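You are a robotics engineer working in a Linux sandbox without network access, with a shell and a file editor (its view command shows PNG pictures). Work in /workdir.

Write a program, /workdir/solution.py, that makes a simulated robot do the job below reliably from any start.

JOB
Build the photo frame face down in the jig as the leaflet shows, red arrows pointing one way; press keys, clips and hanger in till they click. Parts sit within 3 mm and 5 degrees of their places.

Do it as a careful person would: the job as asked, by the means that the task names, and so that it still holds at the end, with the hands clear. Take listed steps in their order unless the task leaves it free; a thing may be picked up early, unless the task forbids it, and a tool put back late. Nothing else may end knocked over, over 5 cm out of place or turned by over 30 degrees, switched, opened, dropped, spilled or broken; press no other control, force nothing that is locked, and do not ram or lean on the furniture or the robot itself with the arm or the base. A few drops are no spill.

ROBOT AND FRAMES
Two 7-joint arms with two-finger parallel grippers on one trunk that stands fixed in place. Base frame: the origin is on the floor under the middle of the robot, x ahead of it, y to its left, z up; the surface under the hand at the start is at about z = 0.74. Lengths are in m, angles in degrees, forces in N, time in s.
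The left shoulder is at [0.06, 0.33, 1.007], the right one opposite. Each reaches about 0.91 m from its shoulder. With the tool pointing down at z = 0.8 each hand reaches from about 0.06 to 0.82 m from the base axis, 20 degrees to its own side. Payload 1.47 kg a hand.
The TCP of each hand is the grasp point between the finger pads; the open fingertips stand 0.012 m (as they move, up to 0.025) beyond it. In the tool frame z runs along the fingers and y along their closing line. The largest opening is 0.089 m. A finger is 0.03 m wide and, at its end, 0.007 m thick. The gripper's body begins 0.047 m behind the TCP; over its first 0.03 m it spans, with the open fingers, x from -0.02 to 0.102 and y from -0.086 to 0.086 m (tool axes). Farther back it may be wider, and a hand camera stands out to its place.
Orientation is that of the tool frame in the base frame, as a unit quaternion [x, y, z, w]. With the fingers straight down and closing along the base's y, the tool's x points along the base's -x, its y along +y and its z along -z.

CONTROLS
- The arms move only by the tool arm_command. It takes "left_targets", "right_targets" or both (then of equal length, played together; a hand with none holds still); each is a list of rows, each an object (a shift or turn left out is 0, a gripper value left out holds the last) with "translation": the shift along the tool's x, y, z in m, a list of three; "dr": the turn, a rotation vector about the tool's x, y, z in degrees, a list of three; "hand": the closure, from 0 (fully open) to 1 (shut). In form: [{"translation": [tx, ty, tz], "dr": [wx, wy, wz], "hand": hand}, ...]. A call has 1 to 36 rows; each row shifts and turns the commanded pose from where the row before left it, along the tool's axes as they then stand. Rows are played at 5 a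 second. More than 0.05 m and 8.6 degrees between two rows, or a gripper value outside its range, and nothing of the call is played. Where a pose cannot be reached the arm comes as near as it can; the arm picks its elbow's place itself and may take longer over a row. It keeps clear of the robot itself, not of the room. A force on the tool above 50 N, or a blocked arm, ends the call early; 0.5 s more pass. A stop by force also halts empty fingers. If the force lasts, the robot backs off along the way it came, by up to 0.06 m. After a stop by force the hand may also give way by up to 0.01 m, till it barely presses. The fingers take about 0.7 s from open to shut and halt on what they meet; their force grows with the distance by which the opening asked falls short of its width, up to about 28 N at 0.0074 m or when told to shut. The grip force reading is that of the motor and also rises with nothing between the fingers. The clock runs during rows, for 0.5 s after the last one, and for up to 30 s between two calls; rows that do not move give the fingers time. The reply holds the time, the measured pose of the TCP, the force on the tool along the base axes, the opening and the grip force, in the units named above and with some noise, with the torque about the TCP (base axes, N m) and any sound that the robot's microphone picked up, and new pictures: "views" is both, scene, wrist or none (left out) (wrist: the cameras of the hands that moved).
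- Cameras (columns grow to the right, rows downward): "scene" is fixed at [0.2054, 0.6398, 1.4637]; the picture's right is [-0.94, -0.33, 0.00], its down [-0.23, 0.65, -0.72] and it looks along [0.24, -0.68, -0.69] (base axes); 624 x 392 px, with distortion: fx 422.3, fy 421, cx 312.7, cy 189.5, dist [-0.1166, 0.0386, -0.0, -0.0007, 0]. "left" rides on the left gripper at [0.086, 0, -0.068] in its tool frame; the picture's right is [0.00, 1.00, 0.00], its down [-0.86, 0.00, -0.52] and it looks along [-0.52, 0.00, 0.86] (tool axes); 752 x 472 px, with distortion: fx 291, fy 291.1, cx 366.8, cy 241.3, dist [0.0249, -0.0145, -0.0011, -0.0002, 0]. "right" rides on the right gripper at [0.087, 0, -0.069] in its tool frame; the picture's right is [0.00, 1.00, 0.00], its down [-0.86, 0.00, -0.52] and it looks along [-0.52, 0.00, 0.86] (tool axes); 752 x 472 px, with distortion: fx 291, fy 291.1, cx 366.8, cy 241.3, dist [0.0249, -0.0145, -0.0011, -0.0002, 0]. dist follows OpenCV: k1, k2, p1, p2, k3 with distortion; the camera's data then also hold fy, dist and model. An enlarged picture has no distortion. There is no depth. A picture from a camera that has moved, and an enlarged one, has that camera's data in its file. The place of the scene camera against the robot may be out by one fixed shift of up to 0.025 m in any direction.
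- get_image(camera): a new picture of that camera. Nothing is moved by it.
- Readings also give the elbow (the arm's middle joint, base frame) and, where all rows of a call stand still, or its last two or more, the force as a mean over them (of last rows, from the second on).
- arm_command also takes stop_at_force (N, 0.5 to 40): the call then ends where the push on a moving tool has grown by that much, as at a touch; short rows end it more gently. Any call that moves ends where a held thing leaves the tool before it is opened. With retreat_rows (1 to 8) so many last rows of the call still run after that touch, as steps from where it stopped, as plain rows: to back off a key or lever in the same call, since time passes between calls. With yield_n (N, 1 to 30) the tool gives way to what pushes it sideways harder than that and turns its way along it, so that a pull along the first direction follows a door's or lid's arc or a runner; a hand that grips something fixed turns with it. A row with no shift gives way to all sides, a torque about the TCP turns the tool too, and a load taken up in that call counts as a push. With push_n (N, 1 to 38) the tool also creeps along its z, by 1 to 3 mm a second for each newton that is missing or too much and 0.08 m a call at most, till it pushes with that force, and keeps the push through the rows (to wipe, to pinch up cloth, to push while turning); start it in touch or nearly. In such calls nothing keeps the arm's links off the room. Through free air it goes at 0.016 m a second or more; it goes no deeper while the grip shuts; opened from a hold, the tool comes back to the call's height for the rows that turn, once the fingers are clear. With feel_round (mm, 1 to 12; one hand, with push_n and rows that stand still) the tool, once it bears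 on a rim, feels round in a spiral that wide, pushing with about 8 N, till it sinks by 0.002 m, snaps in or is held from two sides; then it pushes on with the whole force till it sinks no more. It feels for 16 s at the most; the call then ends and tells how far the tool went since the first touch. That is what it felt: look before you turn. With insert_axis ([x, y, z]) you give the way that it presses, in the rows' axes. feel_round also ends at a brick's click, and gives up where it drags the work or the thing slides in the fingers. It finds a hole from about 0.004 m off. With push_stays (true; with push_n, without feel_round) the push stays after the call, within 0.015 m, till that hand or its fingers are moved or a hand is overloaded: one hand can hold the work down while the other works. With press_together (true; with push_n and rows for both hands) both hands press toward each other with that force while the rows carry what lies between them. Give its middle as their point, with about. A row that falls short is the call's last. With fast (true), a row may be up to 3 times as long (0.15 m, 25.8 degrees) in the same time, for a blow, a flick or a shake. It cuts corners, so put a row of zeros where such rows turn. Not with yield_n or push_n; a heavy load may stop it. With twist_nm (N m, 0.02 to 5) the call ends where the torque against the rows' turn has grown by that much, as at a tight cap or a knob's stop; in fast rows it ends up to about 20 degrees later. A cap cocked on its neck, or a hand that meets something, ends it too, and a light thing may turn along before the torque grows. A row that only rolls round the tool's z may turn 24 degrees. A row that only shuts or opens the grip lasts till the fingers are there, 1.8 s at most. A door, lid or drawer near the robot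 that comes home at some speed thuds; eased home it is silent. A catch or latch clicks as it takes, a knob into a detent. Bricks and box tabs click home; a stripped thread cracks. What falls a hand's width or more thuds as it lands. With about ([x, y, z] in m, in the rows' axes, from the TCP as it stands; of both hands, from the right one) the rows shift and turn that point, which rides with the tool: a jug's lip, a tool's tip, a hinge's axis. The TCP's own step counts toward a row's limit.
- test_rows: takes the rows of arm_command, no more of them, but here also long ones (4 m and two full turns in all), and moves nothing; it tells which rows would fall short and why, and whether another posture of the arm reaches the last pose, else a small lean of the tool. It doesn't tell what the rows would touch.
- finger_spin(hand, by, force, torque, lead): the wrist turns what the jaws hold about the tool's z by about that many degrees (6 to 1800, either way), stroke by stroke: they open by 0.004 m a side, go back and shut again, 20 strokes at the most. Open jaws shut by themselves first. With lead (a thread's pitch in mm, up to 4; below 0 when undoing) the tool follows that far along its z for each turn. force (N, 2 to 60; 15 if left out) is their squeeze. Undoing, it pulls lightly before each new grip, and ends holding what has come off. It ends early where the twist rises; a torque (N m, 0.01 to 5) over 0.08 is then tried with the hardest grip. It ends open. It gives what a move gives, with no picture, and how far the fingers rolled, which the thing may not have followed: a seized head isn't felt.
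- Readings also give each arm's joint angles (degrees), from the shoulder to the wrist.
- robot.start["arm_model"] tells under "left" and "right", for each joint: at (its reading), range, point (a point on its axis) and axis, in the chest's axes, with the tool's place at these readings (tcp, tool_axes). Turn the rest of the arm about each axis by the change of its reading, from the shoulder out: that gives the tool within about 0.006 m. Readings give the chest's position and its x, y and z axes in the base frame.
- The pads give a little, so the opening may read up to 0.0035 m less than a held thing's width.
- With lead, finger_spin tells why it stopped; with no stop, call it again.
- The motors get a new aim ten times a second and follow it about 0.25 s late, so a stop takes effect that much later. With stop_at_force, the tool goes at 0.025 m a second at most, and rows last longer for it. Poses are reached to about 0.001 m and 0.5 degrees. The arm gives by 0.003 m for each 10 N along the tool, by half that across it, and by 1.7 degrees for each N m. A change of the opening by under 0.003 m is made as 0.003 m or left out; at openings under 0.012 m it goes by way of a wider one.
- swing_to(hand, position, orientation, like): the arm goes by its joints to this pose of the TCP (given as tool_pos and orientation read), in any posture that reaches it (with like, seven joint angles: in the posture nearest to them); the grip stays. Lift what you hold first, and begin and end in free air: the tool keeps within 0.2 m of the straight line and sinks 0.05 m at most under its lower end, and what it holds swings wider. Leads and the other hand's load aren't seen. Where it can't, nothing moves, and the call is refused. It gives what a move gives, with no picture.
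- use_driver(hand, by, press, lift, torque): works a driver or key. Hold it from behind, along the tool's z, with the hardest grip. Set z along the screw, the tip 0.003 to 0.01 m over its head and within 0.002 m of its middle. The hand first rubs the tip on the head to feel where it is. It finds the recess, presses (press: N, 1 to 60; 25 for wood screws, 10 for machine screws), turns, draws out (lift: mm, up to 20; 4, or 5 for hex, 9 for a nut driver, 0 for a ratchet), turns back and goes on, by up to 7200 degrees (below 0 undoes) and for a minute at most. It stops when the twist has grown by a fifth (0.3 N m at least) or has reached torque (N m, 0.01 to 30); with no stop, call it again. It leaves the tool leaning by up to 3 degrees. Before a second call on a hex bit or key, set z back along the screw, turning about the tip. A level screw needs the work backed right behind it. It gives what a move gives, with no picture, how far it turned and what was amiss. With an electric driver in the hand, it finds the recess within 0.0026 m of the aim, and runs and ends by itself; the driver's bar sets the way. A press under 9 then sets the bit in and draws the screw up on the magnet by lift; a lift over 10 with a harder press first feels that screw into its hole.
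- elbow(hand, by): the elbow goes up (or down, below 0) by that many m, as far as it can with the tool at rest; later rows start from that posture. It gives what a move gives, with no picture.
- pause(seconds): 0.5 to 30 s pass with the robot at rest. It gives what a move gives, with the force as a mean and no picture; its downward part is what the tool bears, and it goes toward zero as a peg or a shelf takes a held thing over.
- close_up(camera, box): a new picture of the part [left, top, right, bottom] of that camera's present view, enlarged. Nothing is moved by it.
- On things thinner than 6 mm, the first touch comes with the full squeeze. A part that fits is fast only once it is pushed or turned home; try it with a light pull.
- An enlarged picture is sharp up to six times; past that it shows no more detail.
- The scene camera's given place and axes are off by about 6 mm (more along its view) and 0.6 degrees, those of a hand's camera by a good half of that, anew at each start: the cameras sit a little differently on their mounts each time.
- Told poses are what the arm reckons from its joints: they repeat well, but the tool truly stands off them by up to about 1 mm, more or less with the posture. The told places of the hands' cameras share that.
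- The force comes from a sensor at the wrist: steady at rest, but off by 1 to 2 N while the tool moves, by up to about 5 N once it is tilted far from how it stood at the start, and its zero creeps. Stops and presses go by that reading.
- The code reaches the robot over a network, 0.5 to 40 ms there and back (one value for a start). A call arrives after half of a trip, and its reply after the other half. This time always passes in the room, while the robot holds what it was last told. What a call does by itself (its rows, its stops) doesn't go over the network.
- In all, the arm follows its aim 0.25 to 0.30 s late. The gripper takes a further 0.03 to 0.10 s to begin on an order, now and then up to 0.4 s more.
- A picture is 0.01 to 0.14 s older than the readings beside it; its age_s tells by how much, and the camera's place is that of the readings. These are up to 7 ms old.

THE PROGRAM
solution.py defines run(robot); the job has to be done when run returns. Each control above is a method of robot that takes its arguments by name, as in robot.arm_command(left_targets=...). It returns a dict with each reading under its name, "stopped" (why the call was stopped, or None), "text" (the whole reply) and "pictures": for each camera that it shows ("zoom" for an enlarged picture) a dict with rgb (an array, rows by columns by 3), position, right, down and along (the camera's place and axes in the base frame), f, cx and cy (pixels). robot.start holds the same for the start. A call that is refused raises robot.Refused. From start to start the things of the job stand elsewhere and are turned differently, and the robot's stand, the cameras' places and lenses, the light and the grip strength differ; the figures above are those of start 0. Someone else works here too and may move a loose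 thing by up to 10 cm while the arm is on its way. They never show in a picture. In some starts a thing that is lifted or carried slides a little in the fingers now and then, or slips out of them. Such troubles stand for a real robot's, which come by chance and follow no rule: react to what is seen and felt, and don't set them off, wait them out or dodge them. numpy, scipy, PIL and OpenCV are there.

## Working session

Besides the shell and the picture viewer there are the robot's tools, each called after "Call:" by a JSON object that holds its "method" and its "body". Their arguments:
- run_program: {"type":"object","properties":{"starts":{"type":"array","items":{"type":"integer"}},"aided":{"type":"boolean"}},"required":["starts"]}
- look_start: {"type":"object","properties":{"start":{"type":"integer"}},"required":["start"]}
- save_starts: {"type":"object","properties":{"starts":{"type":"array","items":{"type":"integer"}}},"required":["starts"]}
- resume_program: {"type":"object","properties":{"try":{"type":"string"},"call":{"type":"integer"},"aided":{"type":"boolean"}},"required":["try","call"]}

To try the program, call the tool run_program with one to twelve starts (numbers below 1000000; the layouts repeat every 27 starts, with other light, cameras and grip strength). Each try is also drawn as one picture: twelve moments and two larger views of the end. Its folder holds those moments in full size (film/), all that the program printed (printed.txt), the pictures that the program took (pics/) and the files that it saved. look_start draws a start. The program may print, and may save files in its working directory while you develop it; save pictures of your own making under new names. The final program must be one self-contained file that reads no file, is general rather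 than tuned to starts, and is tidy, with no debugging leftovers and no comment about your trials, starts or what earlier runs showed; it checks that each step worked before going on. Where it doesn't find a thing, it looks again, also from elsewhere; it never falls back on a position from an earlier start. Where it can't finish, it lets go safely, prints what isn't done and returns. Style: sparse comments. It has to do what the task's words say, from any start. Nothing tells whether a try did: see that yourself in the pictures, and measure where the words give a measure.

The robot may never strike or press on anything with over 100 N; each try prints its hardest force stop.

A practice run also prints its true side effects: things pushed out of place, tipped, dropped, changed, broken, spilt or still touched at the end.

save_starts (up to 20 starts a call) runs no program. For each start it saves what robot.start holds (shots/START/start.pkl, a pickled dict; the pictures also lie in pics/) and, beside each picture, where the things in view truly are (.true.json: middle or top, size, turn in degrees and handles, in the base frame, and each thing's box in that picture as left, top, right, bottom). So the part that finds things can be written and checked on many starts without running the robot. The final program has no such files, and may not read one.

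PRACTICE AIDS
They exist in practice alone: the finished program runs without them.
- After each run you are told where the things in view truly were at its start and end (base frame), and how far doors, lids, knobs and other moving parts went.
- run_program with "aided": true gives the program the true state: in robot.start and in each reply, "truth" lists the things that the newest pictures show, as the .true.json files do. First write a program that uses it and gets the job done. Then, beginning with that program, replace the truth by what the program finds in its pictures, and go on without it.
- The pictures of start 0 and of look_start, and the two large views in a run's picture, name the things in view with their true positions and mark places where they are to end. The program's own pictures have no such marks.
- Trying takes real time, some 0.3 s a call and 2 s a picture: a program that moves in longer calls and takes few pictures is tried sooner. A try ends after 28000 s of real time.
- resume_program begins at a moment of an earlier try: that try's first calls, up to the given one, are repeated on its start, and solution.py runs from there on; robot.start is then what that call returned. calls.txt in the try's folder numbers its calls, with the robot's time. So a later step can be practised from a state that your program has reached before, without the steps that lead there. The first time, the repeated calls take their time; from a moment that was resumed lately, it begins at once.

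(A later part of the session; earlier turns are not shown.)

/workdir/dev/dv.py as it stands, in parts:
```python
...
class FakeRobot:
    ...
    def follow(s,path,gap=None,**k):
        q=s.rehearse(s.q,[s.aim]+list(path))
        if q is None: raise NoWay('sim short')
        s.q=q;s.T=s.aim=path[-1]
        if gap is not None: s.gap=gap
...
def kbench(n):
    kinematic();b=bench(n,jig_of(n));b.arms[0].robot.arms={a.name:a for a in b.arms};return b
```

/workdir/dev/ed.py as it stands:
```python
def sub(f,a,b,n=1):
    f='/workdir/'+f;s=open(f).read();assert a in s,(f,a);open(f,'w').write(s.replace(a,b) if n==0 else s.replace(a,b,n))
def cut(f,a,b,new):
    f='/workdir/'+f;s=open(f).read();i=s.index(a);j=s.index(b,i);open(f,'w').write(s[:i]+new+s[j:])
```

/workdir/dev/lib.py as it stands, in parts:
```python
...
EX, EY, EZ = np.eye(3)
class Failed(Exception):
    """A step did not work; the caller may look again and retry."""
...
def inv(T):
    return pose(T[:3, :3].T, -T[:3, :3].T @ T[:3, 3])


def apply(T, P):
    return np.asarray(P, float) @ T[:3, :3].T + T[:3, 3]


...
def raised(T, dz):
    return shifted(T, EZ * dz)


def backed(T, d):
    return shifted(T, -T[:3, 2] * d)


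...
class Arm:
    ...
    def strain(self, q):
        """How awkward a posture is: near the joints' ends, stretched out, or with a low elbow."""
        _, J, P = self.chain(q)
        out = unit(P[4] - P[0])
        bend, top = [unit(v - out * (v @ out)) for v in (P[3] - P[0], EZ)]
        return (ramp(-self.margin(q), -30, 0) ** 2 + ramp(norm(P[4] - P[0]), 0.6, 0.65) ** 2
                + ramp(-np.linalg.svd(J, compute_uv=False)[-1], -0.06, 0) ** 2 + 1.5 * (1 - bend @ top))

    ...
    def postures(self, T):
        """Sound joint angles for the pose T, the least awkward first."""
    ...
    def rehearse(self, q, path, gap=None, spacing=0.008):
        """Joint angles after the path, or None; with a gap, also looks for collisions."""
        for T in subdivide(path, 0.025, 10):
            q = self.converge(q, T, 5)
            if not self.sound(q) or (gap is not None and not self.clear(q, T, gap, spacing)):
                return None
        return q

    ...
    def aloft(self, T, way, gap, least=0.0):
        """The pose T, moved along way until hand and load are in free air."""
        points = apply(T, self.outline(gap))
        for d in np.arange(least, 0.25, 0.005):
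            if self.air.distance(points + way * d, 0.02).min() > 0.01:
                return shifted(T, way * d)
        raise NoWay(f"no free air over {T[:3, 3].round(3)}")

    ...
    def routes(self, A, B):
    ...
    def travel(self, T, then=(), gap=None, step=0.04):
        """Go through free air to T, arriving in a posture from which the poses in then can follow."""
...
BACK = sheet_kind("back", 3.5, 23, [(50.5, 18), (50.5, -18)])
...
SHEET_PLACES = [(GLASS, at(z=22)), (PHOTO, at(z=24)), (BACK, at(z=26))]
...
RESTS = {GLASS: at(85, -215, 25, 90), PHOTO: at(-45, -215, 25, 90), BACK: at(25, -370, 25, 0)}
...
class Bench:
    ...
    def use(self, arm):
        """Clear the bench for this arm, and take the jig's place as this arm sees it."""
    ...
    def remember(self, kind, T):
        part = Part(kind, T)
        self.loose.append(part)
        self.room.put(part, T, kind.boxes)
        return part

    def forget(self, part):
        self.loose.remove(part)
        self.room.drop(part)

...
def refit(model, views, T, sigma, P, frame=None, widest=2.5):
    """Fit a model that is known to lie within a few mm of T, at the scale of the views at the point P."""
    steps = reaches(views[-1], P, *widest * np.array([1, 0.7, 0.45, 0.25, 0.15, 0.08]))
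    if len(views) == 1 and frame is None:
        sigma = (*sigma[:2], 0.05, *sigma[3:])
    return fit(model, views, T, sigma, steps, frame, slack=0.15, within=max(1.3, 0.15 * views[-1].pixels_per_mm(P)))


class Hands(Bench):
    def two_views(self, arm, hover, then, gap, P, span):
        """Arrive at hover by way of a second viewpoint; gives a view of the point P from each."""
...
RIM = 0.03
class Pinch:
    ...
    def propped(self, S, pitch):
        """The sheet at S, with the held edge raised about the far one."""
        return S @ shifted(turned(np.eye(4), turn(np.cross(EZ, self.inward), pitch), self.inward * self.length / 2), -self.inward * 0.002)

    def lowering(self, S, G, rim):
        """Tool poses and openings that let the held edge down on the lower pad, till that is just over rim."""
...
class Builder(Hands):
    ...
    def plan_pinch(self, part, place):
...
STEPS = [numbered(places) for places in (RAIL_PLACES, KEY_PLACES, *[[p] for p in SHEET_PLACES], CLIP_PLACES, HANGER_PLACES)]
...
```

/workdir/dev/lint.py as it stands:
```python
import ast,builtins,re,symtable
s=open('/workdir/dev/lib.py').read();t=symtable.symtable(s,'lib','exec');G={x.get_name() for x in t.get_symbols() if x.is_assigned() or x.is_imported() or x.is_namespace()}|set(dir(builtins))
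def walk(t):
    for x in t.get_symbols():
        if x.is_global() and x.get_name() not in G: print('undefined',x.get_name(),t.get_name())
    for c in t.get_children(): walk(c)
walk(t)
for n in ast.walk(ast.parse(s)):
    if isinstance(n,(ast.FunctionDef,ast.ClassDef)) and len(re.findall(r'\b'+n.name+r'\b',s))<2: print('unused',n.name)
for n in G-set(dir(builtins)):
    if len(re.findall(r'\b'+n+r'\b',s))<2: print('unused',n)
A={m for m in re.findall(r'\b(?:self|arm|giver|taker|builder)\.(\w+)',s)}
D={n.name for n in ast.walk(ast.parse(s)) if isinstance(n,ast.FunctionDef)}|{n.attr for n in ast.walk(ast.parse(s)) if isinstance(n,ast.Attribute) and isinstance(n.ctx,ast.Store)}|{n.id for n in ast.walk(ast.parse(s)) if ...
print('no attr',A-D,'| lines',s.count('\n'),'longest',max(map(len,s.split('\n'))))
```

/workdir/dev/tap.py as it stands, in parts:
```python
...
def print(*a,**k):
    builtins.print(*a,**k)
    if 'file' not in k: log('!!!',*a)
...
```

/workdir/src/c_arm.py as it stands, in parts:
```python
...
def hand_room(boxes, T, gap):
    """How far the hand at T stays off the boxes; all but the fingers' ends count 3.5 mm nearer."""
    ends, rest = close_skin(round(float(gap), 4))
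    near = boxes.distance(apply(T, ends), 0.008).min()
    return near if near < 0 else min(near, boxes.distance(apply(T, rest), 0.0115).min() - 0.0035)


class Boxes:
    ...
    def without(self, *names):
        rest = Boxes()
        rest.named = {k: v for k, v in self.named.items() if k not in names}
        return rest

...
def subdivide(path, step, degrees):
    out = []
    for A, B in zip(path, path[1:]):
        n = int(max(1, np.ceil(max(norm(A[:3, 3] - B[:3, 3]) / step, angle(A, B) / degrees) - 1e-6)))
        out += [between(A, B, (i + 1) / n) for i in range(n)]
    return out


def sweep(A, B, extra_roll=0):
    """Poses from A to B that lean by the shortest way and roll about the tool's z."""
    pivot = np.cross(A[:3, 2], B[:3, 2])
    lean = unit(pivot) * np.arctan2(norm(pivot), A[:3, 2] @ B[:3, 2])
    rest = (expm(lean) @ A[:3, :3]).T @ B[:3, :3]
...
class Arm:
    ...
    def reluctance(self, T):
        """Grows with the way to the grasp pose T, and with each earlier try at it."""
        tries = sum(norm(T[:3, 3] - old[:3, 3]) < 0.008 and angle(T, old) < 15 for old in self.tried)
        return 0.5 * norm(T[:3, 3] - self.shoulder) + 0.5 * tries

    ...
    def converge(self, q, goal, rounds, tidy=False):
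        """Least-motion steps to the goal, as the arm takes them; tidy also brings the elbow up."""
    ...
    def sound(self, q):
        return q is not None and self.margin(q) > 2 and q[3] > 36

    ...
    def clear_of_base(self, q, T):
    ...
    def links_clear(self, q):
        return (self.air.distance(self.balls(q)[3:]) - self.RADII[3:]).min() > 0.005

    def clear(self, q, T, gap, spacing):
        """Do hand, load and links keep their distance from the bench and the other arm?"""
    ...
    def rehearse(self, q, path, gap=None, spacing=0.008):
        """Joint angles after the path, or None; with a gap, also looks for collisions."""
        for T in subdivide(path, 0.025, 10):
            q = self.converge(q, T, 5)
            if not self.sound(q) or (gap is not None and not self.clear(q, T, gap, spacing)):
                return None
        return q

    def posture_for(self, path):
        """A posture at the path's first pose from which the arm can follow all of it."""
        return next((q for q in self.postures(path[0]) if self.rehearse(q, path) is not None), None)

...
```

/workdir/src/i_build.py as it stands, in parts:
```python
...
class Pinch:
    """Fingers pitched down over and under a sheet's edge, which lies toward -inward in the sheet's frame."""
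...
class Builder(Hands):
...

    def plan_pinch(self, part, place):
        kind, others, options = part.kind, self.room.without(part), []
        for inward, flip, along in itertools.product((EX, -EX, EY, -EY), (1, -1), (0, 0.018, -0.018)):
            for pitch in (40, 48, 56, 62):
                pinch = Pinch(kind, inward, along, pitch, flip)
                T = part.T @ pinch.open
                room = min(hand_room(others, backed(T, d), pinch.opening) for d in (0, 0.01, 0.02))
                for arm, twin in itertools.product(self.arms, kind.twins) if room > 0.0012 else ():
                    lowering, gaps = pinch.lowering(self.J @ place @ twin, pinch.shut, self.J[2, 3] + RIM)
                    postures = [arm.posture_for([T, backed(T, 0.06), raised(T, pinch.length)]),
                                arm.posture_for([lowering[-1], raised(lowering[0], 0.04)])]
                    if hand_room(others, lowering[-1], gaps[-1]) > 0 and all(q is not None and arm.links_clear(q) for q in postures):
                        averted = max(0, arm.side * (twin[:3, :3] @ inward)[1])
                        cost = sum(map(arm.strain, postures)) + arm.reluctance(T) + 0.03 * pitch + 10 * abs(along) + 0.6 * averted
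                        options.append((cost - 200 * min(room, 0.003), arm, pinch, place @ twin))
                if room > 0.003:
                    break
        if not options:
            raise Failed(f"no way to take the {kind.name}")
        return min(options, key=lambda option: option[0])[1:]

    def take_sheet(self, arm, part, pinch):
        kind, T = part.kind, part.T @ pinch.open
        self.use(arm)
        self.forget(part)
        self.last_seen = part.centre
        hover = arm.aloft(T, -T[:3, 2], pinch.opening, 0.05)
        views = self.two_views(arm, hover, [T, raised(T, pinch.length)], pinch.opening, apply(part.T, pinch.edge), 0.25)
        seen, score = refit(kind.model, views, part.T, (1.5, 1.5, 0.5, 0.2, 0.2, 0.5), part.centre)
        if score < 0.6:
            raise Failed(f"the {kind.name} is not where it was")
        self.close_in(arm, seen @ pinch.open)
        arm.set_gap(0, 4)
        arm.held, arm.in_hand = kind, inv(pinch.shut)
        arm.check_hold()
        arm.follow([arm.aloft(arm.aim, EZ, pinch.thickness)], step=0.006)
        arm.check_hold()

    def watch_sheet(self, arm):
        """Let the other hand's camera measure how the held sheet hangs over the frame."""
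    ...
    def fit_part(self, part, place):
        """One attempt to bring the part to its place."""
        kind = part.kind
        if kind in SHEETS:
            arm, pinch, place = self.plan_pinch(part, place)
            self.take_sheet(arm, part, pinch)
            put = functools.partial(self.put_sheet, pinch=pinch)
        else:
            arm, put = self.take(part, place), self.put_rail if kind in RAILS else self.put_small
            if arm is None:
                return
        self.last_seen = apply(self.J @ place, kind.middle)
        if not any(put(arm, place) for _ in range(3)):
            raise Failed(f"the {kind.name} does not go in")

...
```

```bash
cd /workdir && cp dev/t2.py dev/k1.py && cat > dev/t2.py <<'EOF'
from dv import *
for n in (16,3):
    b=kbench(n)
    for it in STEPS[:2]: b.home.update(it)
    part=b.remember(BACK,b.J@RESTS[BACK]);b.use(b.arms[0]);k,place=SHEET_PLACES[2]
    arm,p,pl=b.plan_pinch(part,place)
    b.use(arm);T=part.T@p.open;print([ (q.round(),round(arm.strain(q),2)) for q in arm.postures(T)])
    arm.travel(arm.aloft(T,-T[:3,2],p.opening,.05),[T,raised(T,p.length)],p.opening);arm.follow([T],.002)
    arm.held,arm.in_hand=k,inv(p.shut);arm.follow([arm.aloft(arm.aim,EZ,.002)]);print(arm.q)
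    S=b.J@pl;H=arm.aloft(p.propped(S,p.pitch)@p.shut,EZ,arm.gap);then=p.lowering(S,p.shut,b.J[2,3]+RIM)[0][::23]
    print([ (q.round(),round(arm.strain(q),2),arm.rehearse(q,[H]+then) is not None) for q in arm.postures(H)])
    for r in arm.routes(arm.aim,H):
        q=arm.rehearse(arm.q,r);print(q, q is not None and arm.rehearse(q,[H]+then) is not None, arm.rehearse(arm.q,r,.002,.008) is not None)
EOF
python3 dev/t2.py
```

```text
[(array([-18.,  30.,   2., 153., -15., -53., -92.]), np.float64(0.01)), (array([ -6.,  14.,  -4., 140., 161.,  25., 102.]), np.float64(0.29))]
[  84.17  -18.74  -91.93  158.75   12.52  -29.77 -120.26]
[(array([ 37.,   9.,  -1., 127., -91.,  27.,  26.]), np.float64(0.0), True)]
None False False
None False False
[111.96  41.93 -70.74 134.29  38.27  -2.81 -70.11] True True
[111.96  41.93 -70.74 134.29  38.27  -2.81 -70.11] True True
[  43.68   25.59   11.18  115.99   91.47  -42.09 -144.4 ] True True
[  43.68   25.59   11.18  115.99   91.47  -42.09 -144.4 ] True True
[-67.83 -42.89 109.64 133.46  44.41  -2.14 -75.2 ] True True
[-67.83 -42.89 109.64 133.46  44.41  -2.14 -75.2 ] True True
[-68.37 -39.53 106.47 136.48  15.16  -4.1  -50.78] True True
[-68.37 -39.53 106.47 136.48  15.16  -4.1  -50.78] True True
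[-68.16 -41.02 108.56 135.17  31.11  -3.38 -64.12] True True
[-68.16 -41.02 108.56 135.17  31.11  -3.38 -64.12] True True
[(array([-18.,  30.,   2., 153., -15., -53.,  88.]), np.float64(0.01)), (array([ -6.,  14.,  -4., 140., 161.,  25., -78.]), np.float64(0.29))]
[-23.24  -2.46  17.63 139.05 144.1    8.15 -57.42]
[(array([  37.,    9.,   -1.,  127.,  -91.,   27., -154.]), np.float64(0.08), True)]
None False False
None False False
None False False
None False False
None False False
None False False
[-88.33 -35.5  131.46 108.86 135.6  -20.16   5.11] True True
[-88.33 -35.5  131.46 108.86 135.6  -20.16   5.11] True True
[-67.78 -43.25 109.68 133.09  46.44  -1.81 103.07] True True
[-67.78 -43.25 109.68 133.09  46.44  -1.81 103.07] True True
[-65.47 -51.   107.35 129.21  70.02   4.74  84.97] True True
[-65.47 -51.   107.35 129.21  70.02   4.74  84.97] True True
```

```bash
cd /workdir && cat > /tmp/e.py <<'EOF'
import sys; sys.path.insert(0,'dev')
from ed import sub,cut
cut('src/c_arm.py','''        for T in subdivide(path, 0.025, 10):''','''    def posture_for''','''        for A, B in zip(path, path[1:]):
            for T in subdivide([A, B], 0.025, 10):
                q = self.converge(q, T, 5)
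                if not self.sound(q) or (gap is not None and not self.clear(q, T, gap, spacing)):
                    return None
            if not self.clear_of_base(q, B):
                return None
        return q

''')
cut('src/i_build.py','''    def plan_pinch''','''        seen, score = refit(kind.model, views, part.T, (1.5''','''    def plan_pinch(self, part, place):
        """The arm, the pinch, the place (for the glass maybe turned round) and the tool's way with the sheet."""
        kind, others, options = part.kind, self.room.without(part), []
        for inward, flip, along in itertools.product((EX, -EX, EY, -EY), (1, -1), (0, 0.018, -0.018)):
            for pitch in (40, 48, 56, 62):
                pinch = Pinch(kind, inward, along, pitch, flip)
                T = part.T @ pinch.open
                room = min(hand_room(others, backed(T, d), pinch.opening) for d in (0, 0.01, 0.02))
                for arm, twin in itertools.product(self.arms, kind.twins) if room > 0.0012 else ():
                    averted = max(0, arm.side * (twin[:3, :3] @ inward)[1])
                    cost = arm.reluctance(T) + 0.03 * pitch + 10 * abs(along) + 0.6 * averted - 200 * min(room, 0.003)
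                    options.append((cost, arm, pinch, place @ twin))
                if room > 0.003:
                    break
        best = (np.inf,)
        for cost, arm, pinch, goal in sorted(options, key=lambda option: option[0]):
            T = part.T @ pinch.open
            lowering, gaps = pinch.lowering(self.J @ goal, pinch.shut, self.J[2, 3] + RIM)
            if cost > best[0] or hand_room(others, lowering[-1], gaps[-1]) < 0:
                continue
            there = [arm.aloft(T, -T[:3, 2], pinch.opening, 0.05), T, raised(T, pinch.length)]
            here = [raised(lowering[0], 0.04), lowering[0], lowering[-1]]
            postures = [arm.posture_for(there), arm.posture_for(here[::-1])]
            if all(q is not None and arm.links_clear(q) for q in postures):
                way = there + sweep(there[-1], here[0])[1:-1] + here
                in_one = arm.posture_for(way) is not None
                cost += sum(map(arm.strain, postures)) + (0 if in_one else 0.7)
                best = min(best, (cost, arm, pinch, goal, way if in_one else there), key=lambda option: option[0])
        if len(best) == 1:
            raise Failed(f"no way to take the {kind.name}")
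        return best[1:]

    def take_sheet(self, arm, part, pinch, way):
        kind = part.kind
        self.use(arm)
        self.forget(part)
        self.last_seen = part.centre
        views = self.two_views(arm, way[0], way[1:], pinch.opening, apply(part.T, pinch.edge), 0.25)
''')
sub('src/i_build.py','''            arm, pinch, place = self.plan_pinch(part, place)
            self.take_sheet(arm, part, pinch)''','''            arm, pinch, place, way = self.plan_pinch(part, place)
            self.take_sheet(arm, part, pinch, way)''')
sub('src/i_build.py','(1.5, 1.5, 0.5, 0.2, 0.2, 0.5)','(1.5, 1.5, 0.7, 0.3, 0.3, 0.6)')
sub('dev/k1.py','arm,p,pl=b.plan_pinch(part,place)','arm,p,pl,way=b.plan_pinch(part,place)')
sub('dev/k1.py',"p{p.pitch}'","p{p.pitch}{\"!\"*(len(way)==3)}'")
sub('dev/k1.py','arm.travel(arm.aloft(T,-T[:3,2],p.opening,.05),[T,raised(T,p.length)],p.opening)','Arm.zoom=lambda *a:1;s+=f" v{len(b.two_views(arm,way[0],way[1:],p.opening,0,0))}"')
EOF
python3 /tmp/e.py; python3 dev/build.py tap e12; python3 dev/lint.py
(timeout 550 python3 dev/k1.py 0 > /tmp/a.txt 2>&1 & timeout 550 python3 dev/k1.py 1 > /tmp/b.txt 2>&1; wait); sort -n /tmp/a.txt /tmp/b.txt | awk '!s[$2 $3 $4]++' | sed 's/| True | True //'
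```

```text
unused run
unused run
no attr set() | lines 2251 longest 144
0 | [545. -82.] | r[-1  0]>[1 0]p56 v2 w2 | r[0 1]>[0 1]p48 v2 w2 | r[1 0]>[1 0]p40 v2 w2
1 | [495. -32.] | r[-1  0]>[1 0]p56 v2 w2 | r[0 1]>[0 1]p48 v2 w2 | r[0 1]>[0 1]p40 v2 w2
2 | [445. -82.] | r[1 0]>[-1  0]p56 v2 w2 | r[0 1]>[0 1]p48 v2 w2 | r[0 1]>[0 1]p40 v2 w2
3 | [595. -32.] | r[ 0 -1]>[0 1]p56 v2 w2 | l[ 0 -1]>[ 0 -1]p40 v2 w2 | r[0 1]>[0 1]p40 v2 w2
4 | [645.  18.] | r[ 0 -1]>[0 1]p56 v2 w2 | l[ 0 -1]>[ 0 -1]p40 v2 w2 | r[1 0]>[1 0]p40 v2 w2
5 | [595.  68.] | r[ 0 -1]>[0 1]p56 v2 w2 | l[ 0 -1]>[ 0 -1]p40 v2 w2 | r[0 1]>[0 1]p40 v2 w2
6 | [ 445. -132.] | r[-1  0]>[-1  0]p56 v2 w2 | r[0 1]>[0 1]p48 v2 w2 | r[0 1]>[0 1]p40 v2 w2
9 | [595. -82.] | r[ 0 -1]>[0 1]p56 v2 w2 | r[1 0]>[1 0]p56! v2 w2 | r[1 0]>[1 0]p40 v2 w2
10 | [495. -82.] | r[-1  0]>[1 0]p56 v2 w2 | r[0 1]>[0 1]p48 v2 w2 | r[0 1]>[0 1]p40 v2 w2
14 | [545. -32.] | r[ 0 -1]>[0 1]p56 v2 w2 | r[1 0]>[1 0]p56! v2 w2 | r[0 1]>[0 1]p40 v2 w2
15 | [445. -32.] | r[-1  0]>[1 0]p56 v2 w2 | r[0 1]>[0 1]p48 v2 w2 | r[0 1]>[0 1]p40 v2 w2
20 | [395. -32.] | r[1 0]>[-1  0]p56 v2 w2 | r[0 1]>[0 1]p48 v2 w2 | r[0 1]>[0 1]p40 v2 w2
```

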